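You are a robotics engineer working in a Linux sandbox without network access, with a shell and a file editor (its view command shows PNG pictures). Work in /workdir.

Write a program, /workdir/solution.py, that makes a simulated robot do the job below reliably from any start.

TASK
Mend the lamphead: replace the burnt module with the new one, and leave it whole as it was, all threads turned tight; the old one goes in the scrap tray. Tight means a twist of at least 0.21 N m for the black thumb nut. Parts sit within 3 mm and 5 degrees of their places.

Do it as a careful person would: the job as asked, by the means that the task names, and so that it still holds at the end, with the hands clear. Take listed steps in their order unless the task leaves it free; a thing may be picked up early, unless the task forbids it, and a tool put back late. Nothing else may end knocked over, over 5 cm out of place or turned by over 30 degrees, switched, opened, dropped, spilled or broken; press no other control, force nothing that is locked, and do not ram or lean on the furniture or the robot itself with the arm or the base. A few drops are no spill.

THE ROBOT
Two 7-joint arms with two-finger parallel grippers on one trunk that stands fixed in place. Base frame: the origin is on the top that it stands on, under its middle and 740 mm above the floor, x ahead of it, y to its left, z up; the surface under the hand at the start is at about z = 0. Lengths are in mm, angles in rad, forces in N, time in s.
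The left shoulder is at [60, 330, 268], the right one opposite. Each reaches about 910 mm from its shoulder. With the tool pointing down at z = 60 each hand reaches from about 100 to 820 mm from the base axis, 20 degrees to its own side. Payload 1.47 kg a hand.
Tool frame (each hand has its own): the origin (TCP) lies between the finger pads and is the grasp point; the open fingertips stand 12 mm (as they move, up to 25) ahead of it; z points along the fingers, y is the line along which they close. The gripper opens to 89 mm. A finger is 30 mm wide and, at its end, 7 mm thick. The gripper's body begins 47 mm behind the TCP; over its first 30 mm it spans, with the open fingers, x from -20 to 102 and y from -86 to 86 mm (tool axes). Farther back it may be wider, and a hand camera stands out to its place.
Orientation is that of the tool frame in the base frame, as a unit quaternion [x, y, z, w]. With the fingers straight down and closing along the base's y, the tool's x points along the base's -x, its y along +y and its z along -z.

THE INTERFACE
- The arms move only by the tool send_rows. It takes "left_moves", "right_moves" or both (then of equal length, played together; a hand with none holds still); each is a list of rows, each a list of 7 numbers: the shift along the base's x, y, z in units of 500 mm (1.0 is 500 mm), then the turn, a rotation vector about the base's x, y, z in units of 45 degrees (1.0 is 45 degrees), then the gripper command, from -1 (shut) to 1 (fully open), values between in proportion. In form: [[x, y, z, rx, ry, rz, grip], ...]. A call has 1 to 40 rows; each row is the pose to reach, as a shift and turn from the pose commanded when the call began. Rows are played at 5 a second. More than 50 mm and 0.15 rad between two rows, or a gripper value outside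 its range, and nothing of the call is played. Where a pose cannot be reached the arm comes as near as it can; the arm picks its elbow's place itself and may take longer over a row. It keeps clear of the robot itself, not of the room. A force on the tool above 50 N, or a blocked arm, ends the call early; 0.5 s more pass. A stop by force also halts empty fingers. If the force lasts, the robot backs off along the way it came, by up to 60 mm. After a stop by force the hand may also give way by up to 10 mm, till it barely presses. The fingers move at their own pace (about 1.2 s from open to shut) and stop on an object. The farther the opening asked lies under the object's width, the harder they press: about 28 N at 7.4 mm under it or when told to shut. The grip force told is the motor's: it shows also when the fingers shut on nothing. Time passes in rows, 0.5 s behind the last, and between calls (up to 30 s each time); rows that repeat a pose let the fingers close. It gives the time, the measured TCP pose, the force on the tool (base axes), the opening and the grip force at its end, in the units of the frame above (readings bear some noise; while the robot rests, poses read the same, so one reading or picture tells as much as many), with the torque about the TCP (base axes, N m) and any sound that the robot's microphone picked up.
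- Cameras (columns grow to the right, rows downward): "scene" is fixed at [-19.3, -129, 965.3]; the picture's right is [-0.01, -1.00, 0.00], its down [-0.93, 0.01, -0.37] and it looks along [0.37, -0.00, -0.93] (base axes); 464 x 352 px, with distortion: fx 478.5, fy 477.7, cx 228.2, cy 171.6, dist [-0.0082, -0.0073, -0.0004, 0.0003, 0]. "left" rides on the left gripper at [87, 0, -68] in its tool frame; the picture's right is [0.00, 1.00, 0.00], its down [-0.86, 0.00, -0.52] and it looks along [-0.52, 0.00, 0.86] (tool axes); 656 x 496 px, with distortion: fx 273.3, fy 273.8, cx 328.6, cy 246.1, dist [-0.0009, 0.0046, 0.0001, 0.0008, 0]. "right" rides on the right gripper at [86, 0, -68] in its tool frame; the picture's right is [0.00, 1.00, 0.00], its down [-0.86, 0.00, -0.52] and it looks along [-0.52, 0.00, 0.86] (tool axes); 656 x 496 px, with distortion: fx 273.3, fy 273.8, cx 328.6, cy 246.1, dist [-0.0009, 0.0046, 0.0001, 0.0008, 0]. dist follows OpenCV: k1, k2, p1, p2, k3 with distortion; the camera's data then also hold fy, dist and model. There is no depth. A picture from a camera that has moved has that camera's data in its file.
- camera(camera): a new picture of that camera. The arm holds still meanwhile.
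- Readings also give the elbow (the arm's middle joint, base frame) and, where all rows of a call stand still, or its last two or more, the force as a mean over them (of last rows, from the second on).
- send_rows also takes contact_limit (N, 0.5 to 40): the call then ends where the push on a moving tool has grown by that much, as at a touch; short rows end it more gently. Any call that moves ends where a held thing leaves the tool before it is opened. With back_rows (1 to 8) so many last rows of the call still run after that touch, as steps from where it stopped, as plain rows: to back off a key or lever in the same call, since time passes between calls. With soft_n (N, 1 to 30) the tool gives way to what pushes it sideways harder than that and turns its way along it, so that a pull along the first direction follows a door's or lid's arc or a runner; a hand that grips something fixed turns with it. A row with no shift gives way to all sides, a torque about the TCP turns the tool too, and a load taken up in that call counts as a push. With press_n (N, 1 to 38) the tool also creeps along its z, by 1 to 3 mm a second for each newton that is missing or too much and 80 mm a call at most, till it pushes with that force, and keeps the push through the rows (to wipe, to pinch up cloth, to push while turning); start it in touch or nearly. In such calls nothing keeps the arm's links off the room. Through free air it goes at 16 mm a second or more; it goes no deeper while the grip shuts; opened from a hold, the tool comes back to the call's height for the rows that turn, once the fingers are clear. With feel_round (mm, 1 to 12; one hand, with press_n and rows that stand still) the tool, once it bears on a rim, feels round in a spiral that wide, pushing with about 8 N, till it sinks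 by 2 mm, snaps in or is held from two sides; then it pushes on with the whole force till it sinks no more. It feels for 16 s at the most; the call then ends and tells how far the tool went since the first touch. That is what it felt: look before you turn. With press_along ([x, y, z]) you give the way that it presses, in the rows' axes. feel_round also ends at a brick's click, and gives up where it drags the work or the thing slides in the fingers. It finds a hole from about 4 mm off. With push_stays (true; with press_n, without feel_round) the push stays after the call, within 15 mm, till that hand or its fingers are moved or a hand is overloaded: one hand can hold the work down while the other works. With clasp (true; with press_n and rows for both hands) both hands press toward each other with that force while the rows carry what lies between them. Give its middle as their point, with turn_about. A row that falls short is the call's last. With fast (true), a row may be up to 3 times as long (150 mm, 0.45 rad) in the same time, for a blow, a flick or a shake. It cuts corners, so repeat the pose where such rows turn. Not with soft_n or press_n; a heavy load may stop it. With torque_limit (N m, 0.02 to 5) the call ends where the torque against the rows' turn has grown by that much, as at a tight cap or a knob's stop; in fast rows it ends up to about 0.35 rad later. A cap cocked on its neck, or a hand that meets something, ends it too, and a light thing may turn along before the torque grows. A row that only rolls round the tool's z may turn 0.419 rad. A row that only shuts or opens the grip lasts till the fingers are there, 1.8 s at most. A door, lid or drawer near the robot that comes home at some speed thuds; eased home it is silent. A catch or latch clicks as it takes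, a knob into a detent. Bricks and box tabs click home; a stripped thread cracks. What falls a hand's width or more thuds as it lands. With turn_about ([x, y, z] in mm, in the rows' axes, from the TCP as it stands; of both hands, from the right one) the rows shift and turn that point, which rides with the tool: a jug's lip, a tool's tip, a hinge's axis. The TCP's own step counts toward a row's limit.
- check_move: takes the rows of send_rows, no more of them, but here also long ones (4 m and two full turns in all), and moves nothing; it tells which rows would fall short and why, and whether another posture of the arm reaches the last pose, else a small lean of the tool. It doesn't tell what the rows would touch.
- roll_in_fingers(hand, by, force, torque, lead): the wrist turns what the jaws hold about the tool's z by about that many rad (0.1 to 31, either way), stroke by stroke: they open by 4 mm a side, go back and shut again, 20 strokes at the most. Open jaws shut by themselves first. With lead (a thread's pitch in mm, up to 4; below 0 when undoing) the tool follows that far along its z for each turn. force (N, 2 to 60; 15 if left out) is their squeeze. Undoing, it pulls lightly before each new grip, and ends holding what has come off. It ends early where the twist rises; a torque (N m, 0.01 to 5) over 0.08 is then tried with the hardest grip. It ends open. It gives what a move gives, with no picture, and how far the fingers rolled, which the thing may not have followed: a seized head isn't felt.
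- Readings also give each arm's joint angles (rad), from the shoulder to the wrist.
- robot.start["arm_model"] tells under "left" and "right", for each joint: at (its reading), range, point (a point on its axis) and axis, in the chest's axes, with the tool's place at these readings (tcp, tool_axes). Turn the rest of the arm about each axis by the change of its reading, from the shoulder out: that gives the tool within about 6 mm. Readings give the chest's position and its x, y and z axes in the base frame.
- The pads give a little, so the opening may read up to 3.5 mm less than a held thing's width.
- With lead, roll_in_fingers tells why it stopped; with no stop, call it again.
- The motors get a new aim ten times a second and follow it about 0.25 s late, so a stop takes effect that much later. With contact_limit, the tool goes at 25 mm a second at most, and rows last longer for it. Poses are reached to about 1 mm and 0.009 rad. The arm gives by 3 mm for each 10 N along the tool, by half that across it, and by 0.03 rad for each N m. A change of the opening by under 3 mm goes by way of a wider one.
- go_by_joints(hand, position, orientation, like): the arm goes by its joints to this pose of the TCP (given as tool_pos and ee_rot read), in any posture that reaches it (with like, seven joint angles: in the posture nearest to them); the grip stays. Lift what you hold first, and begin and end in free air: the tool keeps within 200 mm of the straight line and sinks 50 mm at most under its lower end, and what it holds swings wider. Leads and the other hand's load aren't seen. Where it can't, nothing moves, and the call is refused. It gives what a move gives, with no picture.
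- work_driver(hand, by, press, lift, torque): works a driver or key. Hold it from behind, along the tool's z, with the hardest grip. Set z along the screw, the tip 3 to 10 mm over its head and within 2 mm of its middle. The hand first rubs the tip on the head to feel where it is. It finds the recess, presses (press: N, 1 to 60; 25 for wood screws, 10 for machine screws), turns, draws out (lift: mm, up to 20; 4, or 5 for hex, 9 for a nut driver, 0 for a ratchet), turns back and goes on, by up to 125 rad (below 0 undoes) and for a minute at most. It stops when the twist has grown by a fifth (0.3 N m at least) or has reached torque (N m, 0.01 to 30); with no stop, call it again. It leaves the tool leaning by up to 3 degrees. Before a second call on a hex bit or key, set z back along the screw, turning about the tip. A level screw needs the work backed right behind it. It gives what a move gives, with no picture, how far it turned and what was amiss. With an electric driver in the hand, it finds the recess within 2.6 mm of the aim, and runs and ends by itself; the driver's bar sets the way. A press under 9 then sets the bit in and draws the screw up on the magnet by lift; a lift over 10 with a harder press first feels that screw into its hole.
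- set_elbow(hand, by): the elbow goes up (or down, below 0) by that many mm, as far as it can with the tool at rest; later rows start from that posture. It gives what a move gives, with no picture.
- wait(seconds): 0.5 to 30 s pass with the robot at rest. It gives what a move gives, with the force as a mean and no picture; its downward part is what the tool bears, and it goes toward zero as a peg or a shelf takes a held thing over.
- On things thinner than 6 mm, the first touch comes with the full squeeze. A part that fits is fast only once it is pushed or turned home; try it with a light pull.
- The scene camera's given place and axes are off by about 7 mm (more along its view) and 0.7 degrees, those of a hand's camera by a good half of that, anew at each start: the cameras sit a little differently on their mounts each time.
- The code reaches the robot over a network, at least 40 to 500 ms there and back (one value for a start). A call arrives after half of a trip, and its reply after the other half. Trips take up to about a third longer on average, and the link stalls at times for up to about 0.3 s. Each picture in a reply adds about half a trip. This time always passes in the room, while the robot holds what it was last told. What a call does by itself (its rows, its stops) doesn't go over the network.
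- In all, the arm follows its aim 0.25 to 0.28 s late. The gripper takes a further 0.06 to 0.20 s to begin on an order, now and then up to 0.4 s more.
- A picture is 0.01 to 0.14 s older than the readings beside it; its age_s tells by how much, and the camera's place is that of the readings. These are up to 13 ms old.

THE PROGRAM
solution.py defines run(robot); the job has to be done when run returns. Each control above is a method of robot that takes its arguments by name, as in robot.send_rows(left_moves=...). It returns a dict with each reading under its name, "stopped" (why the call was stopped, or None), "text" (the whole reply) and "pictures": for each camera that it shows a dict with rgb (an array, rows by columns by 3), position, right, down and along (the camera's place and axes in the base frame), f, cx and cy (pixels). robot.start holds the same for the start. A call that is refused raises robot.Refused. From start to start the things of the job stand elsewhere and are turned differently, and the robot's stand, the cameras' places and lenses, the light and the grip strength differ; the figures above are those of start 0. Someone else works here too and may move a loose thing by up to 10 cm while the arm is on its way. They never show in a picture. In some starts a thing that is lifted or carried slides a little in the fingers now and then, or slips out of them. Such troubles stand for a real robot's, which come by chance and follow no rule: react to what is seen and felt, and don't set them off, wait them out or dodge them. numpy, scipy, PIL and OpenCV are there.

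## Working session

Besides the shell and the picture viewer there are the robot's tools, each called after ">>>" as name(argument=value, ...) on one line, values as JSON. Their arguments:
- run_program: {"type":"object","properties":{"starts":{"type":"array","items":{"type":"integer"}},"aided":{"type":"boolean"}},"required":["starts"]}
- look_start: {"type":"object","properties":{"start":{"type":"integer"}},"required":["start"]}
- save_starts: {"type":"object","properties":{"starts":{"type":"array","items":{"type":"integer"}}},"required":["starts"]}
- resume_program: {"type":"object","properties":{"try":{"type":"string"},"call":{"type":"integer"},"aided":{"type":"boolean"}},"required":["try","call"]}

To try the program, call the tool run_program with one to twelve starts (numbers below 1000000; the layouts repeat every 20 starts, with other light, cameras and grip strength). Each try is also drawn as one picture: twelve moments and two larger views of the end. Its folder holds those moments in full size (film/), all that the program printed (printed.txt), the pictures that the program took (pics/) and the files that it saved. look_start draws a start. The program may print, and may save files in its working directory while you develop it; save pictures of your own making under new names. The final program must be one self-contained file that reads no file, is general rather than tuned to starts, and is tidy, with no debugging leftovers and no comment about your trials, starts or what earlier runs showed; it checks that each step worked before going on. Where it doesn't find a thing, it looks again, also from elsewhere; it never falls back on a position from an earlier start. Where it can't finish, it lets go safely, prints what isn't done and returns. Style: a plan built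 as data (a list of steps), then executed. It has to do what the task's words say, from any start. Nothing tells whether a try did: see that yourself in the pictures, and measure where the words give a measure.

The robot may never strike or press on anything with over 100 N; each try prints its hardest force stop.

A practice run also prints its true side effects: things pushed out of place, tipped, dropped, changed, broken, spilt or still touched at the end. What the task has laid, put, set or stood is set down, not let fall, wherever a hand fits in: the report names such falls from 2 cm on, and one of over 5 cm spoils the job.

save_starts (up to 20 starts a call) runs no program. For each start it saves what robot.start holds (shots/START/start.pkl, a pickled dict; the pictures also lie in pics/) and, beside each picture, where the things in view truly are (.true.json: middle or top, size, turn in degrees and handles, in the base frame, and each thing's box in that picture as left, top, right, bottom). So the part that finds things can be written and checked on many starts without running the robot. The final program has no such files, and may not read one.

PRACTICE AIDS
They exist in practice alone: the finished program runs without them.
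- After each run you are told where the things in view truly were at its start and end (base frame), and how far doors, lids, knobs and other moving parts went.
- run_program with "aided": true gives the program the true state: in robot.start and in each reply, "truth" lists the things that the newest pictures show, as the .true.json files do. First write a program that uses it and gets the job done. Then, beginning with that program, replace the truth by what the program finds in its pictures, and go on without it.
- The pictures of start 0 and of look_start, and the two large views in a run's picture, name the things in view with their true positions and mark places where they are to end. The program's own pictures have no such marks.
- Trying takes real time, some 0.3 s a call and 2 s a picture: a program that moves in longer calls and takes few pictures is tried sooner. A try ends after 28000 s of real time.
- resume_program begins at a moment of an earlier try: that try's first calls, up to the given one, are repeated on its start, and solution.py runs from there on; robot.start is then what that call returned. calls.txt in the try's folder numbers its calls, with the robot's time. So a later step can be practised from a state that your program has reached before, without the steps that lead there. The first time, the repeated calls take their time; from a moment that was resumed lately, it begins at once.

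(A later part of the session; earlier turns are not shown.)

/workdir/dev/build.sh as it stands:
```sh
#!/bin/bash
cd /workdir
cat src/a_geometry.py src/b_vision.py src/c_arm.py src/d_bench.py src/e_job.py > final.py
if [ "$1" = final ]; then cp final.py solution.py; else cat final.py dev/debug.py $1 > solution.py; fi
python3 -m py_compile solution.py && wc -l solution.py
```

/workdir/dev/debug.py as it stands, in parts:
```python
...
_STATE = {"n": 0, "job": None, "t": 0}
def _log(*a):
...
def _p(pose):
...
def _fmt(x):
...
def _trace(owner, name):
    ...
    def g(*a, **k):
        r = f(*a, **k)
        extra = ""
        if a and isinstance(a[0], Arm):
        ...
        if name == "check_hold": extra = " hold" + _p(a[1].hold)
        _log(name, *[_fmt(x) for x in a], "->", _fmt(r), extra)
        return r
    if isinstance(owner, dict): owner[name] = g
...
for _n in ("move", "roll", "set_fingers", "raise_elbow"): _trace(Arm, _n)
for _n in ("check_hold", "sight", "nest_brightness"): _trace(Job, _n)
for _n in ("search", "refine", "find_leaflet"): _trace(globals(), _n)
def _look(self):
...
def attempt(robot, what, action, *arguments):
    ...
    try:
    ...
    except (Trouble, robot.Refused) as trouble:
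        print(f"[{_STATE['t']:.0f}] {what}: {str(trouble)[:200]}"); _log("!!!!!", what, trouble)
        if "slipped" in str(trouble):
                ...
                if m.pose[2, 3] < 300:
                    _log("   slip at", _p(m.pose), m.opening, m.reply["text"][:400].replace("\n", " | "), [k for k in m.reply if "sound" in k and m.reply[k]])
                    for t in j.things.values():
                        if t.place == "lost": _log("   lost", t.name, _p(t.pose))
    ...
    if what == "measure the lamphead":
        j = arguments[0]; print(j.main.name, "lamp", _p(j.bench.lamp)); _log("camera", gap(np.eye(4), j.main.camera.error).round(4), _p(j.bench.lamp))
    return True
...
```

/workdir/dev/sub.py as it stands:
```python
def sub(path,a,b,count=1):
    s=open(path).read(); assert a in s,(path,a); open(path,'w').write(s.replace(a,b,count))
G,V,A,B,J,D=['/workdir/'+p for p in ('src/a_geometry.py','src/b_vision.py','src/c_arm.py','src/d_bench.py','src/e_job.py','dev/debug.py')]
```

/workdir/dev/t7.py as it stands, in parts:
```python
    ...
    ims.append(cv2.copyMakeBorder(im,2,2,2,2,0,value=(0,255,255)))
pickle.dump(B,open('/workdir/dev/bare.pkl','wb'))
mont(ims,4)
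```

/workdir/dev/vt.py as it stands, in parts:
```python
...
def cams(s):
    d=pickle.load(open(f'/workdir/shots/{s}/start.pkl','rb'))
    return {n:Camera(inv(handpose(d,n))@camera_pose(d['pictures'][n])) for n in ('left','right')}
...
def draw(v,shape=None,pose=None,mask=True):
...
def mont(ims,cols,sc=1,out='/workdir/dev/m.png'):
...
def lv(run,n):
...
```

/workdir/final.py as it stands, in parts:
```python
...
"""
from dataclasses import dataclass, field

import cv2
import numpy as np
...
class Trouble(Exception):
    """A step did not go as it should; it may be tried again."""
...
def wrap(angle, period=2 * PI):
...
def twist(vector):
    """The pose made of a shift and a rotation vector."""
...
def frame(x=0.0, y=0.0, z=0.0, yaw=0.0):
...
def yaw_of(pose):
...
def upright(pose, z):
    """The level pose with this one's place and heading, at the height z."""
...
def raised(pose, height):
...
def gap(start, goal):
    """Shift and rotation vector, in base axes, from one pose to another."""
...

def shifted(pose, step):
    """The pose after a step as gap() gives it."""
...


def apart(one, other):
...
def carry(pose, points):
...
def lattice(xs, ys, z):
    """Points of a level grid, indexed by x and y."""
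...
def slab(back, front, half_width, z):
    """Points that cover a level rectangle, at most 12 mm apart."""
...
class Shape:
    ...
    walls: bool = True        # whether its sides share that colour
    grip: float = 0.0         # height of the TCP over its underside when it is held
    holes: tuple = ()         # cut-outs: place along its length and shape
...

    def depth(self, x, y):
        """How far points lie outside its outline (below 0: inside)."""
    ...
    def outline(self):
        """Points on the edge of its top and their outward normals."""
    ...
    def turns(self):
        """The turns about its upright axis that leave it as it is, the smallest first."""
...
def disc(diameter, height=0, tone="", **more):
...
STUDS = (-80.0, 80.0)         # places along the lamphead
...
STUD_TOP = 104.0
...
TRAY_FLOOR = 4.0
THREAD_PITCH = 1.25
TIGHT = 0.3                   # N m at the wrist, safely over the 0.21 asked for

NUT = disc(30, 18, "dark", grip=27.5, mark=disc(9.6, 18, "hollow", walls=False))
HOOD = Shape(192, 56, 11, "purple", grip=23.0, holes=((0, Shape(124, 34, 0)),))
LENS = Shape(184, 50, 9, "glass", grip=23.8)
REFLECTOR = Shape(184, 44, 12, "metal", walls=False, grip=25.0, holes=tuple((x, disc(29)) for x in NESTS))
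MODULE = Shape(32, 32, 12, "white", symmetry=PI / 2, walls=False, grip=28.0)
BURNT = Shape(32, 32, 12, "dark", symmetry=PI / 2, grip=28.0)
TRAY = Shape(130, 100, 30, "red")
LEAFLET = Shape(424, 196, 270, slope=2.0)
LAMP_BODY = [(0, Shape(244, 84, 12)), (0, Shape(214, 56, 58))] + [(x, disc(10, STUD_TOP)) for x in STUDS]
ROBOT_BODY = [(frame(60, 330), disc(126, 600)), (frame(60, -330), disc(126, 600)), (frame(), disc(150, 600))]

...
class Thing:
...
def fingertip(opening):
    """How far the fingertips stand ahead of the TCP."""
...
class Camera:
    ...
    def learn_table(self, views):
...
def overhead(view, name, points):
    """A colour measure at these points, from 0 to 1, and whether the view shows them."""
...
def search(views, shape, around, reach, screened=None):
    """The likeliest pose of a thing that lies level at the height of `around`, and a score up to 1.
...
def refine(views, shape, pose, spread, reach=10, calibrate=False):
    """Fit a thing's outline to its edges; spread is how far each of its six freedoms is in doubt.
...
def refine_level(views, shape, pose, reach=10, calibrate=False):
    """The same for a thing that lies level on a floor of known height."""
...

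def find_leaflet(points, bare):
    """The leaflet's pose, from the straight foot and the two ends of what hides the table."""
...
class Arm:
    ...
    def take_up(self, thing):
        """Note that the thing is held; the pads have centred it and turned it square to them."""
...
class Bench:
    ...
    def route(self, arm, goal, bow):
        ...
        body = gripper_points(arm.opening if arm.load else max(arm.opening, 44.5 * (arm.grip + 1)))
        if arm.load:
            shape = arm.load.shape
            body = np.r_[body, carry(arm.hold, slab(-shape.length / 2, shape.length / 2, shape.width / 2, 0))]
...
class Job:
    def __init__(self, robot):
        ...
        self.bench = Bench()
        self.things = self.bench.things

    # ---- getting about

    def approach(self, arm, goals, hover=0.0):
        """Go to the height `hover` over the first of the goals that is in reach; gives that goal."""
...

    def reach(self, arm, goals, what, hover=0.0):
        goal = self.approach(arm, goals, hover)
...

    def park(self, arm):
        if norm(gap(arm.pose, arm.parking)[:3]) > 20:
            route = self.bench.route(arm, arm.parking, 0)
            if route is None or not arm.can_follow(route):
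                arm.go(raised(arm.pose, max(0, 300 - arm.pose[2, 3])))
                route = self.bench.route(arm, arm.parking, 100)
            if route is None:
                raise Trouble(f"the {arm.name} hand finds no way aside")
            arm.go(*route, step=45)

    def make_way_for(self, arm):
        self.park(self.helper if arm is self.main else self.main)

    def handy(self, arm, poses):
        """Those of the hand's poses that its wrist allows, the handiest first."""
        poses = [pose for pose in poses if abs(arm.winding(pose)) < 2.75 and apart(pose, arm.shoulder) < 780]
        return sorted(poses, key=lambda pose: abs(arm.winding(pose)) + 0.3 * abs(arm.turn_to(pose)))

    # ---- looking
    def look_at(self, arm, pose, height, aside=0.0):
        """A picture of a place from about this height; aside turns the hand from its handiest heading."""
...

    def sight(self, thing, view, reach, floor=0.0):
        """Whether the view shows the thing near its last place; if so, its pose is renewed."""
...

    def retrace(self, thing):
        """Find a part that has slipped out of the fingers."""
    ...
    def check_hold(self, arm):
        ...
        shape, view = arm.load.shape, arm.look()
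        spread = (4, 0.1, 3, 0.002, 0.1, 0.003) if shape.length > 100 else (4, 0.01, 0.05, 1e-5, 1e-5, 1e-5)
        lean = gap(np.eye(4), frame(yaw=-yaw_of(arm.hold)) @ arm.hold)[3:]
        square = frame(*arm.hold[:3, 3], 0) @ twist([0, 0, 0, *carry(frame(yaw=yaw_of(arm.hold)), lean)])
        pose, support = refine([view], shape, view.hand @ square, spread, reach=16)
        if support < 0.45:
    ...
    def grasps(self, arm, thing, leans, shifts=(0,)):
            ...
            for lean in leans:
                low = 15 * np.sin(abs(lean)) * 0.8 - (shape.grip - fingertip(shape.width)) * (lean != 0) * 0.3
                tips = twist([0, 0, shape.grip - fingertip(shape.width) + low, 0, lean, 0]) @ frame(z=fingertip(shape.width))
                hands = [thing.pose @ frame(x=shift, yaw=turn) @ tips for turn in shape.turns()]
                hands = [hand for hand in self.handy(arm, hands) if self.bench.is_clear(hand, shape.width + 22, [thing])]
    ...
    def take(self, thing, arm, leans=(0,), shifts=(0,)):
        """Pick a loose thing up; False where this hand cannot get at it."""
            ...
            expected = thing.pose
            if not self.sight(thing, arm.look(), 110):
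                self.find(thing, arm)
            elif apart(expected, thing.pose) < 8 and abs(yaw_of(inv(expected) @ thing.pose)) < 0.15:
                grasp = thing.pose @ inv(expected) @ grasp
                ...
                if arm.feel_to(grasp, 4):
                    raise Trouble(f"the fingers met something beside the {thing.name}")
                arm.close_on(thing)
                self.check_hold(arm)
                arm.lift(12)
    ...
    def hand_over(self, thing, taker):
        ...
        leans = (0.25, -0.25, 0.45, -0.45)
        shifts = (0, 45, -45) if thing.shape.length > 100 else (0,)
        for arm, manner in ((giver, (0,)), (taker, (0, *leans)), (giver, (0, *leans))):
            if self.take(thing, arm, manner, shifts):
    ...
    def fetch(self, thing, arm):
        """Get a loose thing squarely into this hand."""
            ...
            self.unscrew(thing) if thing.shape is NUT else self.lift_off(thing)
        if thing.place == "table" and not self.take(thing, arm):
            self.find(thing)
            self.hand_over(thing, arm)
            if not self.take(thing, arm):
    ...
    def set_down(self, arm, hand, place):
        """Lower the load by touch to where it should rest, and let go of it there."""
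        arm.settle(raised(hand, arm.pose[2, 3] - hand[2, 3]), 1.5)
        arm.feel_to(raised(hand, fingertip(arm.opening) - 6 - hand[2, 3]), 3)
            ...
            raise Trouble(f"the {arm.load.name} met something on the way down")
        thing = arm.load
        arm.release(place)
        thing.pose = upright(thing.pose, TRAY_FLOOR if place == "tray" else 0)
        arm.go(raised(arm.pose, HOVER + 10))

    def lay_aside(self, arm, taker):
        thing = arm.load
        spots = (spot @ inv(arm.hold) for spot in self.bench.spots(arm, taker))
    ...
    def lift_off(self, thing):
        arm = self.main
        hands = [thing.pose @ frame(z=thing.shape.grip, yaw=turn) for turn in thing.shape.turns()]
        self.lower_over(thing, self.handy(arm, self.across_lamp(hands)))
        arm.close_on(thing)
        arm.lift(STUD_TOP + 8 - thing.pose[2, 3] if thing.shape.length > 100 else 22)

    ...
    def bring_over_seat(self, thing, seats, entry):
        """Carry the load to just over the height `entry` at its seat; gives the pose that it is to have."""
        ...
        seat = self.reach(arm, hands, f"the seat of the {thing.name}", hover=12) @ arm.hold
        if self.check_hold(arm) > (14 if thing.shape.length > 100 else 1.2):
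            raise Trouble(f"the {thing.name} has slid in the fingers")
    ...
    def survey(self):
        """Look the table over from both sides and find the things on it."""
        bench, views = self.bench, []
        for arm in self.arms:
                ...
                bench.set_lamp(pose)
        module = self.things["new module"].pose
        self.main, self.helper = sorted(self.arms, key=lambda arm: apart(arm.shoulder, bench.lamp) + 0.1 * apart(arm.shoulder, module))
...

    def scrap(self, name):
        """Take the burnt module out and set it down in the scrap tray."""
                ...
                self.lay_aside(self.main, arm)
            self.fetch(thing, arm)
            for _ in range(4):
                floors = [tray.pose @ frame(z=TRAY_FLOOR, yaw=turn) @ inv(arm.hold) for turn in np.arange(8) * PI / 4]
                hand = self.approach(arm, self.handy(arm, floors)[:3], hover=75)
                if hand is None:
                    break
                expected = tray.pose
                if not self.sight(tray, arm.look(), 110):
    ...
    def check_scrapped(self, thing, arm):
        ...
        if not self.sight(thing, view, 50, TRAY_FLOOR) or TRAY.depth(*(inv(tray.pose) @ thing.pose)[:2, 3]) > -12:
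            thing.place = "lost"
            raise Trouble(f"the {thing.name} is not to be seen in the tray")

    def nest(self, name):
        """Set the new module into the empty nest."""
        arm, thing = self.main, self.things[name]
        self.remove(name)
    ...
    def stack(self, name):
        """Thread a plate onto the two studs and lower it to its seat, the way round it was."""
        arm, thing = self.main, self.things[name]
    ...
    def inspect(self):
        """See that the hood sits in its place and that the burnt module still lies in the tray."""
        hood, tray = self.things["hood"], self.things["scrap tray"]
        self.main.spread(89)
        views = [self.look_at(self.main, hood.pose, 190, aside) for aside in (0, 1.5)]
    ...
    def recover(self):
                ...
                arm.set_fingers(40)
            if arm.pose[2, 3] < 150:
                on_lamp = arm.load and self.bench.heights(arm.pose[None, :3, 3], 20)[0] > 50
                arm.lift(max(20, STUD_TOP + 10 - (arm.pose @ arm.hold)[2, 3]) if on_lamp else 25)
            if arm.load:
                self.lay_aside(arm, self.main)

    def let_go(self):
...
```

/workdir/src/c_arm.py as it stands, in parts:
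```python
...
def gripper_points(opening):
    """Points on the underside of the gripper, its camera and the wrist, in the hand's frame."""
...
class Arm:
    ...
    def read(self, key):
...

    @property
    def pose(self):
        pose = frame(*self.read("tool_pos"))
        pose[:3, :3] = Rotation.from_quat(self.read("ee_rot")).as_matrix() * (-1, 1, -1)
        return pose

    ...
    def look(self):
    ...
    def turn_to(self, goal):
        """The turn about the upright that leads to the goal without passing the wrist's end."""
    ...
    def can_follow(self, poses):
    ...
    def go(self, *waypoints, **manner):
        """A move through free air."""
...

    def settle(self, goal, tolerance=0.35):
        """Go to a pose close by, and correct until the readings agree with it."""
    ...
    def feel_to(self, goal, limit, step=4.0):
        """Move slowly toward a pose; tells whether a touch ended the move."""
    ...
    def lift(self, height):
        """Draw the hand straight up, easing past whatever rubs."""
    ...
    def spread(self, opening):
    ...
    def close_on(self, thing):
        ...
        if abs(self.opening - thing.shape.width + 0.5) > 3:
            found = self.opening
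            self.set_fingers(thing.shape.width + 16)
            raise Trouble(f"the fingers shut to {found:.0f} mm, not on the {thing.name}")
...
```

View /workdir/dev/m.png

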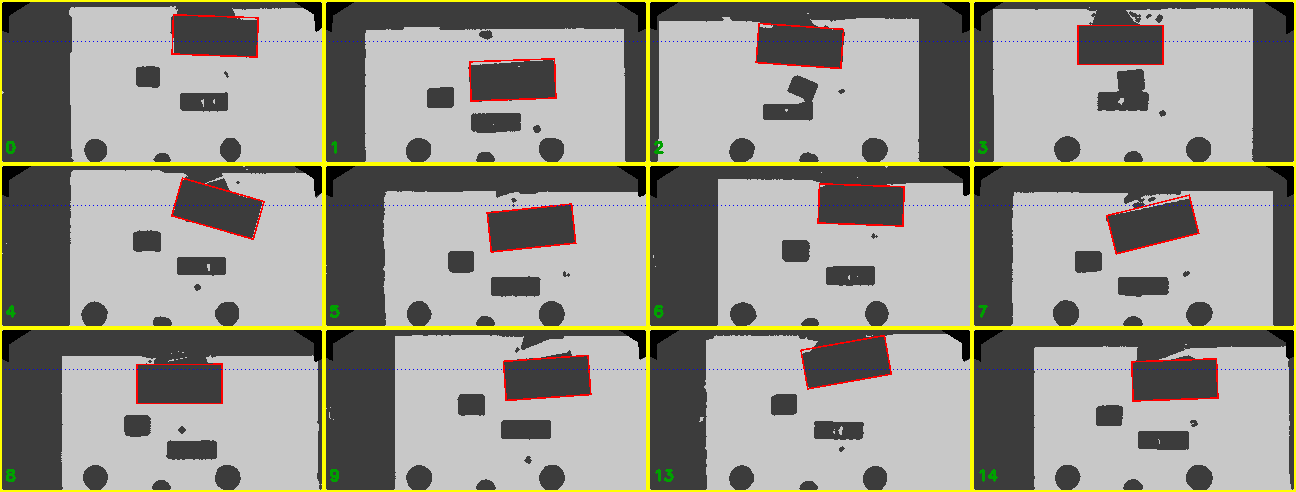

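```bash
cd /workdir; cp -r src dev/src_016; cat > /tmp/e1.py <<'E'
exec(open('/workdir/dev/sub.py').read())
# geometry
sub(G,"from dataclasses import dataclass, field\n","from dataclasses import dataclass, field\nfrom itertools import cycle\n")
sub(G,'''def shifted(pose, step):''','''def lean_of(pose):
    """The rotation vector that is left of a pose when its heading is taken out."""
    return gap(np.eye(4), frame(yaw=-yaw_of(pose)) @ pose)[3:]


def shifted(pose, step):''')
sub(G,'''    def depth(self, x, y):''','''    @property
    def is_plate(self):
        return self.length > 3 * self.width

    def depth(self, x, y):''')
sub(G,"# height of the TCP over its underside when it is held","# height of the TCP over its underside when it is picked up")
sub(G,'"purple", grip=23.0','"purple", grip=22.5')
sub(G,'"glass", grip=23.8','"glass", grip=23.3')
sub(G,'walls=False, grip=25.0','walls=False, grip=24.0')
sub(G,"TIGHT = 0.3 ","UNDERCUT = 7.0                # how much deeper a plate is gripped where there is room under it\nTIGHT = 0.3 ")
sub(G,"LAMP_BODY =","WALL = Shape(1000, 3000, 900)\nLAMP_BODY =")
sub(G,"ROBOT_BODY = [(frame(60, 330), disc(126, 600)), (frame(60, -330), disc(126, 600)), (frame(), disc(150, 600))]",
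 "ROBOT_BODY = [((60, 330), 63), ((60, -330), 63), ((0, 0), 75)]      # middles and radii of its columns")
E
python3 /tmp/e1.py
cat > src/d_bench.py <<'E'


# ---------------------------------------------------------------- the bench

CELL = 5.0
GROUND = lattice(np.arange(0, 800, CELL), np.arange(-800, 800, CELL), 0)
HOVER = 42.0                  # height over a grasp from which the hand takes its last look
LOW = 36.0                    # height at which things are carried over the bare table


def read_map(cells, points):
    """What a map over GROUND says at these points."""
    places = np.moveaxis((points - GROUND[0, 0])[..., :2] / CELL, -1, 0)
    return ndimage.map_coordinates(cells.astype(float), places, order=1)


def off_robot(points):
    """How far points lie from the robot's columns."""
    return np.min([norm(points[..., :2] - middle, axis=-1) - radius for middle, radius in ROBOT_BODY], 0)


def footprint(shape):
    return slab(-shape.length / 2, shape.length / 2, shape.width / 2, 0)


class Bench:
    """What is known of the table and of all that stands on it."""

    def __init__(self):
        self.things = {thing.name: thing for thing in (
            Thing("first nut", NUT, (STUDS[0], 90.0)),
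            Thing("second nut", NUT, (STUDS[1], 90.0)),
            Thing("hood", HOOD, (0.0, 79.0)),
            Thing("lens plate", LENS, (0.0, 70.0)),
            Thing("reflector", REFLECTOR, (0.0, 58.0)),
            Thing("burnt module", BURNT),
            Thing("new module", MODULE, place="table"),
            Thing("scrap tray", TRAY, place="table"))}
        self.lamp = None
        self.fixtures = []    # poses and shapes of the wall and the leaflet
        self.bare = None      # the cells of GROUND that are table, with nothing unknown on them

    def seat(self, thing):
        return self.lamp @ frame(thing.seat[0], 0, thing.seat[1])

    def set_lamp(self, hood):
        self.lamp = upright(hood, 0)
        for thing in self.things.values():
            if thing.seat and thing.place == "lamp":
                thing.pose = self.seat(thing)

    def bodies(self, skip):
        yield from self.fixtures
        if self.lamp is not None:
            yield from ((self.lamp @ frame(x), shape) for x, shape in LAMP_BODY)
        for thing in self.things.values():
            if thing.pose is not None and thing.place not in ("hand", "lost") and thing not in skip:
                yield thing.pose, thing.shape

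    def heights(self, points, margin, skip=()):
        """The height of what stands within the margin of each point."""
        top = np.zeros(points.shape[:-1])
        for pose, shape in self.bodies(skip):
            x, y, _ = np.moveaxis(carry(inv(upright(pose, 0)), points), -1, 0)
            height = np.minimum(shape.height, shape.slope * np.maximum(y + shape.width / 2 + margin, 0.01))
            height += pose[2, 3] + pose[2, 0] * x + pose[2, 1] * y
            top = np.maximum(top, np.where(shape.depth(x, y) < margin, height, 0))
        return top

    def screen(self, skip):
        """A test for points that lie off the table, under other things, or behind them as seen from an eye."""
        def screened(eye, points):
            hidden = (self.heights(points, 4, skip) > max(points[0, 0, 2] - 12, 0)) | (read_map(self.bare, points) < 0.5)
            for z in (25, 40, 55, 75, 100, 150, 220):
                if points[0, 0, 2] < z < eye[2]:
                    hidden |= self.heights(points + (eye - points) * (z - points[..., 2:]) / (eye[2] - points[..., 2:]), 3, skip) > z
            return hidden
        return screened

    def is_clear(self, hand, opening, skip):
        """Whether the gripper keeps off everything at this pose."""
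        points = carry(hand, gripper_points(opening))
        tops = self.heights(points, 4, skip)
        return np.all(points[:, 2] > np.where(tops > 0, tops + 4, 0))

    def route(self, arm, goal, bow):
        """Waypoints to the goal, or to a place over it, that keep the hand and its load over everything."""
        here, turn = arm.pose, arm.turn_to(goal)
        load = carry(arm.hold, footprint(arm.load.shape)) if arm.load else np.zeros((0, 3))
        body = np.r_[load, gripper_points(arm.opening if arm.load else max(arm.opening, 44.5 * (arm.grip + 1)))]
        count = int(np.clip(max((apart(here, goal) + bow) / 25, abs(turn) / 0.13), 1, 34))
        poses, needs = [], []
        for share in np.linspace(0, 1, count + 1):
            x, y = here[:2, 3] + share * (goal - here)[:2, 3]
            lean = twist([0, 0, 0, *((1 - share) * lean_of(here) + share * lean_of(goal))])
            poses.append(frame(x + bow * np.sin(PI * share), y, 0, yaw_of(here) + share * turn) @ lean)
            points = carry(poses[-1], body)
            if share and np.any(off_robot(points[:len(load)]) < 10):
                return None
            needs.append(np.max(np.maximum(self.heights(points, 12) + 16, LOW) - points[:, 2]))
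        line = np.linspace(here[2, 3], goal[2, 3], count + 1)
        zs = np.maximum(ndimage.maximum_filter1d(needs, 3), line.min() if arm.load else line)
        zs[0], zs[-1] = max(zs[0], line[0]), max(zs[-1], line[-1])
        zs = np.minimum(np.maximum.accumulate(zs), np.maximum.accumulate(zs[::-1])[::-1])
        if zs.max() > max(400, line.max()):
            return None
        return [raised(pose, z) for pose, z in zip(poses, zs)] + [raised(poses[-1], max(needs[-1], line[-1]))]

    def landings(self):
        """The places abreast of the lamphead where a plate can be raised and lowered clear of it."""
        poses = [self.lamp @ frame(y=side * 100) for side in (-1, 1)]
        return [pose for pose in poses if off_robot(carry(pose, footprint(HOOD))).min() > 40
                and self.heights(carry(pose, footprint(HOOD)), 20).max() < 35]

    def spots(self, arm, taker):
        """Poses for the arm's load on bare table where the taker can get at it again, the best first."""
        thing, shape = arm.load, arm.load.shape
        free = self.bare & (self.heights(GROUND, 4) == 0)
        for landing in self.landings() * (shape is not REFLECTOR):
            free &= REFLECTOR.depth(*np.moveaxis(carry(inv(landing), GROUND), -1, 0)[:2]) > 0
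        room = ndimage.distance_transform_edt(np.pad(free, 1))[1:-1, 1:-1] * CELL
        room = np.minimum(room, off_robot(GROUND) - 30)
        places = GROUND[::4, ::4].reshape(-1, 3)
        sources = self.landings() * shape.is_plate or [self.lamp]
        cost = np.min([norm(places - source[:3, 3], axis=1) for source in sources], 0)
        for user in {arm, taker}:
            cost += 4 * np.maximum(abs(norm(places - user.shoulder[:3, 3], axis=1) - 420) - 110, 0)
            cost += 4 * np.maximum(300 - norm(places - user.shoulder[:3, 3] * (1, -1, 1), axis=1), 0)
        bearings = np.arctan2(*(places - arm.shoulder[:3, 3]).T[1::-1])
        choices = []
        for yaw in np.arange(12) * PI / 6:
            spine = carry(frame(yaw=yaw), lattice(np.linspace(-0.5, 0.5, 7) * (shape.length - shape.width), [0], 0))
            around = read_map(room, places + spine).min(0) - shape.width / 2
            winding = abs(wrap(bearings - yaw + yaw_of(arm.hold) + PI))
            total = cost - 2.5 * np.minimum(around, 70) + 15 * winding + 25 * abs(wrap(yaw - yaw_of(thing.pose)))
            choices += [(total[i], i, yaw) for i in np.flatnonzero((around > 32) & (winding < 2.2))]
        offered = []
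        for _, i, yaw in sorted(choices):
            pose = frame(*places[i], yaw)
            grasp = pose @ frame(z=shape.grip, yaw=-yaw_of(arm.hold))
            if all(apart(pose, other) > 50 for other in offered) and self.is_clear(grasp, shape.width + 30, [thing]):
                offered.append(pose)
                yield pose
            if len(offered) == 8:
                return

    def block(self, pose, shape):
        """Keep this part of the table out of use."""
        self.fixtures.append((upright(pose, 0), shape))
E
cat > /tmp/e2.py <<'E'
exec(open('/workdir/dev/sub.py').read())
s=open(J).read()
def between(a,b,new):
    global s
    i=s.index(a);j=s.index(b,i);s=s[:i]+new+s[j:]
def rep(a,b):
    global s
    assert a in s,a
    s=s.replace(a,b,1)
rep("        self.things = self.bench.things\n","        self.things = self.bench.things\n        self.survey_shifts = cycle((0, 40, -40))\n")
between("    def approach(","    def reach(",'''    def travel(self, arm, goal, hover=0.0):
        """Go to the height `hover` over the goal, if there is a way there and on to the goal itself."""
        for bow in (0, 70, 150):
            route = self.bench.route(arm, raised(goal, hover), bow)
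            if route and arm.can_follow(route + [goal, raised(goal, HOVER + 20)] * bool(hover)):
                arm.go(*route, step=24 if arm.load else 36)
                return True
        return False

    def approach(self, arm, goals, hover=0.0):
        """Travel to the first of the goals that is in reach; gives that goal."""
        for goal in goals:
            self.park(self.helper if arm is self.main else self.main)
            if self.travel(arm, goal, hover):
                return goal
        return None

''')
between("    def park(","    def handy(",'''    def park(self, arm):
        """Move a hand up and aside, out of the other's way."""
        if norm(gap(arm.pose, arm.parking)[:3]) > 20 and not self.travel(arm, arm.parking):
            arm.go(upright(arm.pose, arm.parking[2, 3]))
            if not self.travel(arm, arm.parking):
                arm.go_by_joints(arm.parking)

    def pass_landing(self, arm, toward):
        """Take a plate to the landing on this side of the lamphead, so that it is not carried along over the studs."""
        side = (inv(self.bench.lamp) @ toward)[1, 3]
        for landing in self.bench.landings():
            if side * (inv(self.bench.lamp) @ landing)[1, 3] > -3000:
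                hands = [raised(landing @ frame(yaw=turn), LOW) @ inv(arm.hold) for turn in HOOD.turns()]
                hands = [hand for hand in hands if self.handy(arm, [shifted(hand, np.r_[gap(landing, self.bench.lamp)[:3], 0, 0, 0])])]
                if self.approach(arm, sorted(hands, key=lambda hand: abs(arm.turn_to(hand)))) is not None:
                    return

''')
between("    def sight(","    def retrace(",'''    def sight(self, thing, view, reach):
        """Whether the view shows the thing lying flat near its last place; if so, its pose is renewed."""
        shape = thing.shape
        pose, score = search([view], shape, upright(thing.pose, 0), reach, self.bench.screen([thing]))
        if score > 0.45 and shape is not TRAY:
            pose, score = refine_level([view], shape, pose)
        if score > 0.45:
            thing.pose = pose
        return score > 0.45

    def find(self, thing, arm=None):
        """Look for a loose thing round its last place, ever more widely, and measure it from two sides."""
        arm, shape, screen = arm or self.main, thing.shape, self.bench.screen([thing])

        def likeliest(views, around, reach):
            floors = (0,) if shape is TRAY else (0, 15, 35, 65, 95)
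            return max((search(views, shape, upright(around, z), reach, screen) for z in floors), key=lambda found: found[1] - found[0][2, 3] / 600)

        arm.spread(89)
        for height, reach in ((170, 130), (220, 180), (260, 240), (300, 290), (300, 290)):
            pose, score = likeliest([self.look_at(arm, thing.pose, height, 1.5)], thing.pose, reach)
            if score > 0.25:
                views = [self.look_at(arm, pose, 130 + max(pose[2, 3], 30), 1.5) for _ in range(2)]
                pose, score = likeliest(views, pose, 60)
                if score > 0.3 and shape is not TRAY:
                    pose, score = refine_resting(views, shape, pose)
                if score > 0.45:
                    thing.place, thing.pose = "table", pose
                    return
        raise Trouble(f"the {thing.name} is nowhere to be seen")

''')
between("        spread = (4, 0.1, 3,","        pose, support = refine([view], shape, view.hand @ square",'''        spread = (4, 0.1, 3, 0.002, 0.1, 0.003) if shape.is_plate else (4, 0.01, 0.05, 1e-5, 1e-5, 1e-5)
        square = frame(*arm.hold[:3, 3]) @ twist([0, 0, 0, *carry(frame(yaw=yaw_of(arm.hold)), lean_of(arm.hold))])
''')
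between("                low = 15 *","                hands = [thing.pose @ frame(x=shift",'''                low = max(shape.grip - fingertip(shape.width), 15 * np.sin(abs(lean)))
                tips = twist([0, 0, low, 0, lean, 0]) @ frame(z=fingertip(shape.width))
''')
rep('''            if not self.sight(thing, arm.look(), 110):
                self.find(thing, arm)
            elif apart(expected''','''            if lies_flat(expected) and not self.sight(thing, arm.look(), 110):
                self.find(thing, arm)
            elif apart(expected''')
rep('''                    raise Trouble(f"the fingers met something beside the {thing.name}")
                arm.close_on(thing)
''','''                    thing.place = "lost"
                    raise Trouble(f"the fingers met something beside the {thing.name}")
                if arm.pose[2, 3] > grasp[2, 3] + 0.8:
                    arm.feel_to(grasp, 4)
                arm.close_on(thing)
''')
rep("        shifts = (0, 45, -45) if thing.shape.length > 100 else (0,)\n","        shifts = (0, 35, -35, 65, -65) if thing.shape.is_plate else (0,)\n")
rep('''        if thing.place == "table" and not self.take(thing, arm):
            self.find(thing)
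''','''        if thing.place == "table" and not (lies_flat(thing.pose) and self.take(thing, arm)):
            self.find(thing)
''')
between("        arm.settle(raised(hand, arm.pose[2, 3] - hand[2, 3]), 1.5)","    def lay_aside(",'''        thing, floor = arm.load, TRAY_FLOOR if place == "tray" else 0
        on_fingertips = floor + fingertip(arm.opening)
        arm.settle(raised(hand, arm.pose[2, 3] - hand[2, 3]), 1.5)
        arm.feel_to(raised(hand, on_fingertips - 6 - hand[2, 3]), 3)
        if arm.pose[2, 3] > max(hand[2, 3], on_fingertips) + 8:
            self.bench.block(hand, thing.shape)
            raise Trouble(f"the {thing.name} met something on the way down")
        arm.release(place)
        thing.pose = upright(thing.pose, floor)
        arm.go(raised(arm.pose, HOVER + 10))

''')
rep('''        thing = arm.load
        spots = (spot @ inv(arm.hold) for spot in self.bench.spots(arm, taker))
        spot = self.reach(arm, spots, f"a free place for the {thing.name}", hover=20) @ arm.hold
        if thing.shape.length > 100:
''','''        thing = arm.load
        spots = list(self.bench.spots(arm, taker))
        if spots and thing.shape.is_plate and apart(thing.pose, self.bench.lamp) < 20:
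            self.pass_landing(arm, spots[0])
        spot = self.reach(arm, [spot @ inv(arm.hold) for spot in spots], f"a free place for the {thing.name}", hover=20) @ arm.hold
        if thing.shape.is_plate:
''')
rep('''        hands = [thing.pose @ frame(z=thing.shape.grip, yaw=turn) for turn in thing.shape.turns()]''',
'''        hands = [thing.pose @ frame(z=thing.shape.grip - UNDERCUT * thing.shape.is_plate, yaw=turn) for turn in thing.shape.turns()]''')
rep("if thing.shape.length > 100 else 22)","if thing.shape.is_plate else 22)")
rep("(14 if thing.shape.length > 100 else 1.2)","(14 if thing.shape.is_plate else 1.2)")
between("        bench, views = self.bench, []","        module = self.things",'''        bench, views, shift = self.bench, [], next(self.survey_shifts)
        for arm in self.arms:
            arm.go(upright(arm.pose, arm.parking[2, 3]))
        for arm in self.arms:
            self.park(arm)
        for arm in self.arms:
            own = [arm.look()]
            for x, y, yaw in ((350, 330, -PI / 2), (350, 100, PI), (300, 50, PI / 2)):
                if self.approach(arm, [frame(x + shift, y * arm.side, arm.parking[2, 3], yaw * arm.side)]) is not None:
                    own.append(arm.look())
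            arm.camera.learn_table(own)
            views += own
        bare = np.any([(value > 0.5) & seen for value, seen in (overhead(view, "table", GROUND) for view in views)], 0)
        bare = ~ndimage.binary_opening(~bare)
        leaflet, score = find_leaflet(GROUND, bare)
        back = GROUND[bare.mean(1) > 0.2, 0, 0].max(initial=600)
        bench.fixtures = [(frame(back + WALL.length / 2), WALL)] + [(leaflet, LEAFLET)] * int(score > 0.7)
        bench.bare = ndimage.binary_fill_holes(bare)
        for name, z in (("hood", self.things["hood"].seat[1]), ("scrap tray", 0), ("new module", 0)):
            thing = self.things[name]
            pose, score = search(views, thing.shape, frame(350, 0, z, -PI / 2), 620, bench.screen([thing]) if not z else None)
            if score < 0.35:
                raise Trouble(f"the {name} is nowhere to be seen")
            thing.pose = pose
            if z:
                bench.set_lamp(pose)
        bench.bare = bare | bench.bare & (bench.heights(GROUND, 30) > 0)
''')
between("    def scrap(","    def nest(",'''    def lies_in_tray(self, thing, view):
        """Whether the view shows the burnt module with the tray's floor all round it."""
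        pose, score = search([view], thing.shape, upright(thing.pose, TRAY_FLOOR), 70)
        value, seen = overhead(view, TRAY.tone, carry(pose, disc(56).outline()[0]))
        return score > 0.4 and seen.sum() > 8 and value[seen].mean() > 0.5

    def scrap(self, name):
        """Take the burnt module out and set it down in the scrap tray."""
        thing, tray = self.things[name], self.things["scrap tray"]
        nearest = min(self.arms, key=lambda arm: apart(arm.shoulder, tray.pose))
        if thing.place == "lost" and apart(thing.pose, tray.pose) < 130 and self.lies_in_tray(thing, self.look_at(nearest, tray.pose, 130)):
            return
        for arm in (self.main, self.helper):
            if self.main.load and arm is self.helper:
                self.lay_aside(self.main, arm)
            self.fetch(thing, arm)
            for _ in range(4):
                floors = [tray.pose @ frame(z=TRAY_FLOOR, yaw=turn) @ inv(arm.hold) for turn in np.arange(8) * PI / 4]
                hand = self.approach(arm, self.handy(arm, floors)[:3], hover=75)
                if hand is None:
                    break
                expected = tray.pose
                if not self.sight(tray, arm.look(), 110):
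                    self.lay_aside(arm, arm)
                    self.find(tray, arm)
                    raise Trouble("the scrap tray is not where it was")
                if apart(expected, tray.pose) < 8:
                    self.set_down(arm, hand, "tray")
                    if self.lies_in_tray(thing, arm.look()):
                        return
                    thing.place = "lost"
                    raise Trouble(f"the {name} is not to be seen in the tray")
        raise Trouble("neither hand can get at the scrap tray")

''')
rep('''        self.fetch(thing, arm)
        seats = [self.bench.seat(thing) @ frame(yaw=turn) for turn in thing.shape.turns()]
        seat = self.bring_over_seat(thing, [s for s in seats if self.handy(arm, [s @ inv(arm.hold)])], STUD_TOP)
''','''        self.fetch(thing, arm)
        if apart(thing.pose, self.bench.lamp) > 110:
            self.pass_landing(arm, thing.pose)
        hands = self.handy(arm, [self.bench.seat(thing) @ frame(yaw=turn) @ inv(arm.hold) for turn in thing.shape.turns()])
        hands.sort(key=lambda hand: abs(arm.turn_to(hand)))
        seat = self.bring_over_seat(thing, [hand @ arm.hold for hand in hands], STUD_TOP)
''')
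rep('''"""Thread a plate onto the two studs and lower it to its seat, the way round it was."""''','''"""Thread a plate onto the two studs and lower it to its seat."""''')
rep('''        """See that the hood sits in its place and that the burnt module still lies in the tray."""
        hood, tray = self.things["hood"], self.things["scrap tray"]
''','''        """See that the hood sits in its place."""
        hood = self.things["hood"]
''')
between("            if arm.pose[2, 3] < 150:","            if arm.load:\n                self.lay_aside(arm, self.main)",'''            on_lamp = arm.load and self.bench.heights(arm.pose[None, :3, 3], 20)[0] > 50
            height = max(20, STUD_TOP + 10 - (arm.pose @ arm.hold)[2, 3]) if on_lamp else 25
            if arm.pose[2, 3] < 150 and arm.can_follow([raised(arm.pose, height)]):
                arm.lift(height)
''')
open(J,'w').write(s)
sub(V,'''def find_leaflet(''','''def lies_flat(pose):
    return abs(pose[2, 3]) < 2.5 and norm(lean_of(pose)) < 0.045


def refine_resting(views, shape, pose):
    """The same for a thing that may lean on something or lie on top of it."""
    tilt = 0.15 if shape.is_plate else 1e-5
    for reach in (20, 10):
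        pose, support = refine(views, shape, pose, (10, 10, 12, tilt, tilt, 0.2 if shape.symmetry else 1e-5), reach)
    if lies_flat(raised(pose, -np.clip(pose[2, 3], -views[0].camera.doubt, views[0].camera.doubt))):
        return refine_level(views, shape, upright(pose, 0))
    return pose, support


def find_leaflet(''')
sub(A,'''    def settle(self''','''    def go_by_joints(self, goal):
        """Swing to a pose in free air, back into a posture like the first."""
        turn = Rotation.from_matrix(goal[:3, :3] * (-1, 1, -1))
        self.reply = self.robot.go_by_joints(hand=self.name, position=goal[:3, 3].tolist(), orientation=turn.as_quat().tolist(),
                                             like=[*self.robot.start[f"{self.name}_joint angles"][:6], 0.0])

    def settle(self''')
sub(A,'''            found = self.opening
''','''            found, thing.place = self.opening, "lost" if thing.place == "table" else thing.place
''')
sub(D,'''        r = f(*a, **k)
''','''        try: r = f(*a, **k)
        except Trouble as e: r = e
''')
sub(D,'''        _log(name, *[_fmt(x) for x in a], "->", _fmt(r), extra)
''','''        if isinstance(r, Trouble):
            _log(name, *[_fmt(x) for x in a], "-> TROUBLE", extra, a[0].reply["text"][-300:].replace("\\n", "|") if "short" in str(r) and isinstance(a[0], Arm) else ""); raise r
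        _log(name, *[_fmt(x) for x in a], "->", _fmt(r), extra)
''')
sub(D,'''        print(f"[{_STATE['t']:.0f}] {what}: {str(trouble)[:200]}"); _log("!!!!!", what, trouble)''','''        _STATE["prints"] = _STATE.get("prints", 0) + 1
        if _STATE.get("last") != str(trouble) and _STATE["prints"] < 9: print(f"[{_STATE['t']:.0f}] {what}: {str(trouble)[:130]}")
        _STATE["last"] = str(trouble); _log("!!!!!", what, trouble)''')
sub(D,'''_log("   slip at", _p(m.pose), m.opening, m.reply["text"][:400].replace("\\n", " | "), [k for k in m.reply if "sound" in k and m.reply[k]])''','''_log("   slip at", _p(m.pose), m.opening, m.reply["stopped"], [m.reply[k] for k in m.reply if "sound" in k])''')
sub(D,'''j = arguments[0]; print(j.main.name, "lamp", _p(j.bench.lamp)); _log(''','''j = arguments[0]; _log(''')
sub(D,'for _n in ("search", "refine", "find_leaflet")','for _n in ("refine", "find_leaflet", "search")')
sub(D,'("check_hold", "sight", "nest_brightness")','("check_hold", "nest_brightness", "lies_in_tray")')
E
python3 /tmp/e2.py; dev/build.sh
cat > dev/t8.py <<'E'
import sys
exec(open('/workdir/dev/vt.py').read())
import glob,re
run,name,shape=sys.argv[1],sys.argv[2],eval(sys.argv[3])
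for f in sorted(glob.glob(f'/workdir/runs/{run}/v*.pkl')):
    v=lv(run,int(f[-7:-4]))
    for t in v.d['truth'] or []:
        if t['name']==name and 3<t['tilt']<177: print(v.n,np.round(v.hand[:3,3]),round(np.degrees(yaw_of(v.hand))),t['centre'],t['yaw'],t['tilt'])
E
python3 dev/t8.py 016_start16 "lamp hood" HOOD | head -8; python3 dev/t8.py 016_start2 "lamp hood" HOOD | head -8;python3 dev/t8.py 016_start2 "lens plate" HOOD | head -8
```

```text
1374 solution.py
22 [180. 102. 150.] -117 [171.0, 103.0, 10.0] -108.0 9
23 [ 355. -202.   62.] -180 [171.0, 103.0, 10.0] -108.0 9
24 [ 362. -199.   77.] 180 [171.0, 103.0, 10.0] -108.0 9
25 [ 500. -340.   59.] -180 [171.0, 103.0, 10.0] -108.0 9
26 [ 502. -340.   76.] 180 [171.0, 103.0, 10.0] -108.0 9
27 [248. -41. 152.] -90 [171.0, 103.0, 10.0] -108.0 9
28 [370. 269. 108.] -132 [171.0, 103.0, 10.0] -108.0 9
29 [313. 175. 140.] -132 [171.0, 103.0, 10.0] -108.0 9
22 [300. 254. 149.] 136 [332.0, 248.0, 16.0] -43.0 7
23 [294. 233. 150.] 113 [337.0, 251.0, 16.0] -38.0 7
24 [325. 222. 189.] 23 [337.0, 251.0, 16.0] -38.0 7
25 [294. 187. 252.] -109 [337.0, 251.0, 16.0] -38.0 7
26 [282. 224. 300.] 148 [337.0, 251.0, 16.0] -38.0 7
27 [381. 400.  62.] 150 [335.0, 252.0, 16.0] -38.0 7
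28 [381. 402.  76.] 150 [335.0, 252.0, 16.0] -38.0 7
29 [249. 143. 152.] 90 [335.0, 252.0, 16.0] -38.0 7
23 [294. 233. 150.] 113 [358.0, 221.0, 32.0] -65.0 173
24 [325. 222. 189.] 23 [358.0, 221.0, 32.0] -65.0 173
25 [294. 187. 252.] -109 [358.0, 221.0, 32.0] -65.0 173
26 [282. 224. 300.] 148 [358.0, 221.0, 32.0] -65.0 173
27 [381. 400.  62.] 150 [355.0, 221.0, 32.0] -61.0 172
28 [381. 402.  76.] 150 [355.0, 221.0, 32.0] -61.0 172
29 [249. 143. 152.] 90 [355.0, 221.0, 32.0] -61.0 172
30 [370.  34. 110.] 113 [355.0, 221.0, 32.0] -61.0 172
```

```bash
cd /workdir; cat > /tmp/e3.py <<'E'
exec(open('/workdir/dev/sub.py').read())
sub(J,"        bench.bare = ndimage.binary_fill_holes(bare)\n","")
sub(J,"bench.bare = bare | bench.bare & (bench.heights(GROUND, 30) > 0)","bench.bare = bare | (bench.heights(GROUND, 30) > 0)")
sub(B,"        self.bare = None      # the cells of GROUND that are table, with nothing unknown on them","        self.bare = np.ones(GROUND.shape[:2], bool)      # where there is table, with nothing unknown on it")
E
python3 /tmp/e3.py; dev/build.sh
cat > dev/t9.py <<'E'
exec(open('/workdir/dev/vt.py').read())
exec(open('/workdir/src/c_arm.py').read()+open('/workdir/src/d_bench.py').read())
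def test(run,ns,name,shape,lamp,extra=[]):
    V=[lv(run,n) for n in ns]
    for v in V: v.camera=V[0].camera
    t=[t for t in V[0].d['truth'] if t['name']==name][0]
    b=Bench();b.lamp=frame(*lamp,0,-PI/2)
    t0=time.time()
    around=frame(t['centre'][0]+20,t['centre'][1]-10,0,1)
    R=[search(V,shape,upright(around,z),60,b.screen([])) for z in (0,15,35,65,95)]
    print([round(float(r[1]),2) for r in R])
    pose,sc=max(R,key=lambda f:f[1]-f[0][2,3]/600)
    pose,sup=refine_resting(V,shape,pose)
    c=carry(pose,np.array([0,0,shape.height/2]))
    print(name,c.round(1),np.degrees(yaw_of(pose)).round(1),np.degrees(lean_of(pose)).round(1),round(sup,2),'truth',t['centre'],t['yaw'],t['tilt'],round(time.time()-t0,1))
    return [draw(v,shape,pose,False) for v in V]
ims=test('016_start16',(22,29),'lamp hood',HOOD,(250,0))+test('016_start2',(23,24),'lamp hood',HOOD,(250,100))+test('016_start2',(23,24),'lens plate',LENS,(250,100))
test('016_start4',(40,41),'lens plate',LENS,(300,-200))
mont([i[:400,100:560] for i in ims],3,0.9)
E
python3 dev/t9.py
```

```text
1373 solution.py
[0.9, 0.8, 0.41, 0.21, 0.19]
lamp hood [171.2 103.8  14.1] 72.4 [-8.7 -2.4 -0. ] 0.78 truth [171.0, 103.0, 10.0] -108.0 9 1.9
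[0.81, 0.87, 0.7, 0.33, 0.18]
lamp hood [337.3 252.4  18.2] 141.8 [5.8 6.2 0. ] 0.96 truth [337.0, 251.0, 16.0] -38.0 7 2.6
[0.57, 0.56, 0.7, 0.66, 0.62]
lens plate [357.6 221.1  32.8] 115.3 [-1.3  6.3  0. ] 0.92 truth [358.0, 221.0, 32.0] -65.0 173 1.4
[0.97, 0.92, 0.7, 0.52, 0.51]
lens plate [ 349.9 -371.8    8.4] 22.7 [-0.   0.3  0. ] 0.97 truth [349.0, -372.0, 7.0] -157.0 180 2.7
```

```bash
cd /workdir; cat > dev/t10.py <<'E'
import pickle,sys,time,json,glob
exec(open('/workdir/final.py').read())
B=pickle.load(open('/workdir/dev/bare.pkl','rb'))
class R:
    class Refused(Exception): pass
    def __init__(s,start): s.start=start
class FA(Arm):
    def can_follow(s,p): return True
    def go(s,*w,**k):
        s.p=w[-1]; s.path+= [x for x in w] if s.load else []
        if s.load: s.load.pose=s.p@s.hold
    pose=property(lambda s:s.p)
    opening=56
    def read(s,k): return np.r_[np.zeros(6),-s.side*s.winding(s.p)]
ims=[]
for s,(bare,lf,sc) in B.items():
    st=pickle.load(open(f'/workdir/shots/{s}/start.pkl','rb'))
    T=json.load(open(glob.glob(f'/workdir/shots/{s}/pics/*scene.true.json')[0]));T=T if isinstance(T,list) else T['things']
    j=Job(R(st));b=j.bench
    for a in j.arms: a.__class__=FA;a.p=a.parking;a.path=[]
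    g=lambda n,f=lambda t:True:[frame(*t['centre'][:2],0,np.radians(t['yaw'])) for t in T if n in t['name'] and f(t)][0]
    b.set_lamp(frame(*g('hood')[:2,3],0,-PI/2));j.things['scrap tray'].pose=g('tray');j.things['new module'].pose=g('module',lambda t:t['centre'][2]<20)
    back = GROUND[bare.mean(1) > 0.2, 0, 0].max(initial=600)
    b.fixtures=[(frame(back+500),WALL),(lf,LEAFLET)];b.bare=bare|(b.heights(GROUND,30)>0)
    j.main,j.helper=sorted(j.arms,key=lambda a:apart(a.shoulder,b.lamp)+0.1*apart(a.shoulder,j.things['new module'].pose));a=j.main
    paths=[];t0=time.time()
    for n in ('first nut','second nut','hood','lens plate','reflector'):
        t=j.things[n];sh=t.shape
        h=j.handy(a,[t.pose@frame(z=sh.grip-7*sh.is_plate,yaw=k) for k in sh.turns()])[0]
        a.p=h;a.take_up(t);a.go(raised(h,112-t.pose[2,3]));a.path=[]
        spots=list(b.spots(a,a))
        if sh.is_plate: j.pass_landing(a,spots[0])
        sp=j.reach(a,[x@inv(a.hold) for x in spots],'x',20)@a.hold
        paths.append([p@a.hold for p in a.path]);t.pose=sp;t.place='table';a.load=None
    H=b.heights(GROUND,0);im=np.full(H.shape+(3,),230,np.uint8);im[~b.bare|(off_robot(GROUND)<0)]=80;im[H>0]=(160,120,60);im[H>28]=(60,60,160)
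    im=cv2.resize(im,None,fx=2,fy=2,interpolation=0)
    for P in paths:
        for p in P: cv2.circle(im,(int((p[1,3]+800)/2.5),int(p[0,3]/2.5)),1,(0,160,0) if p[2,3]<45 else (0,0,0) if p[2,3]<130 else (255,0,255),-1)
    im=np.ascontiguousarray(im[:270,30:560][::-1,::-1]);cv2.putText(im,f"{s} {a.name} L{len(b.landings())} {time.time()-t0:.0f}s",(3,20),0,0.6,(0,160,0),2)
    ims.append(cv2.copyMakeBorder(im,1,1,1,1,0,value=(0,255,255)))
cv2.imwrite('/workdir/dev/m.png',np.vstack([np.hstack(ims[i:i+3]) for i in range(0,12,3)]))
E
python3 dev/t10.py
```

```text
(no output)
```

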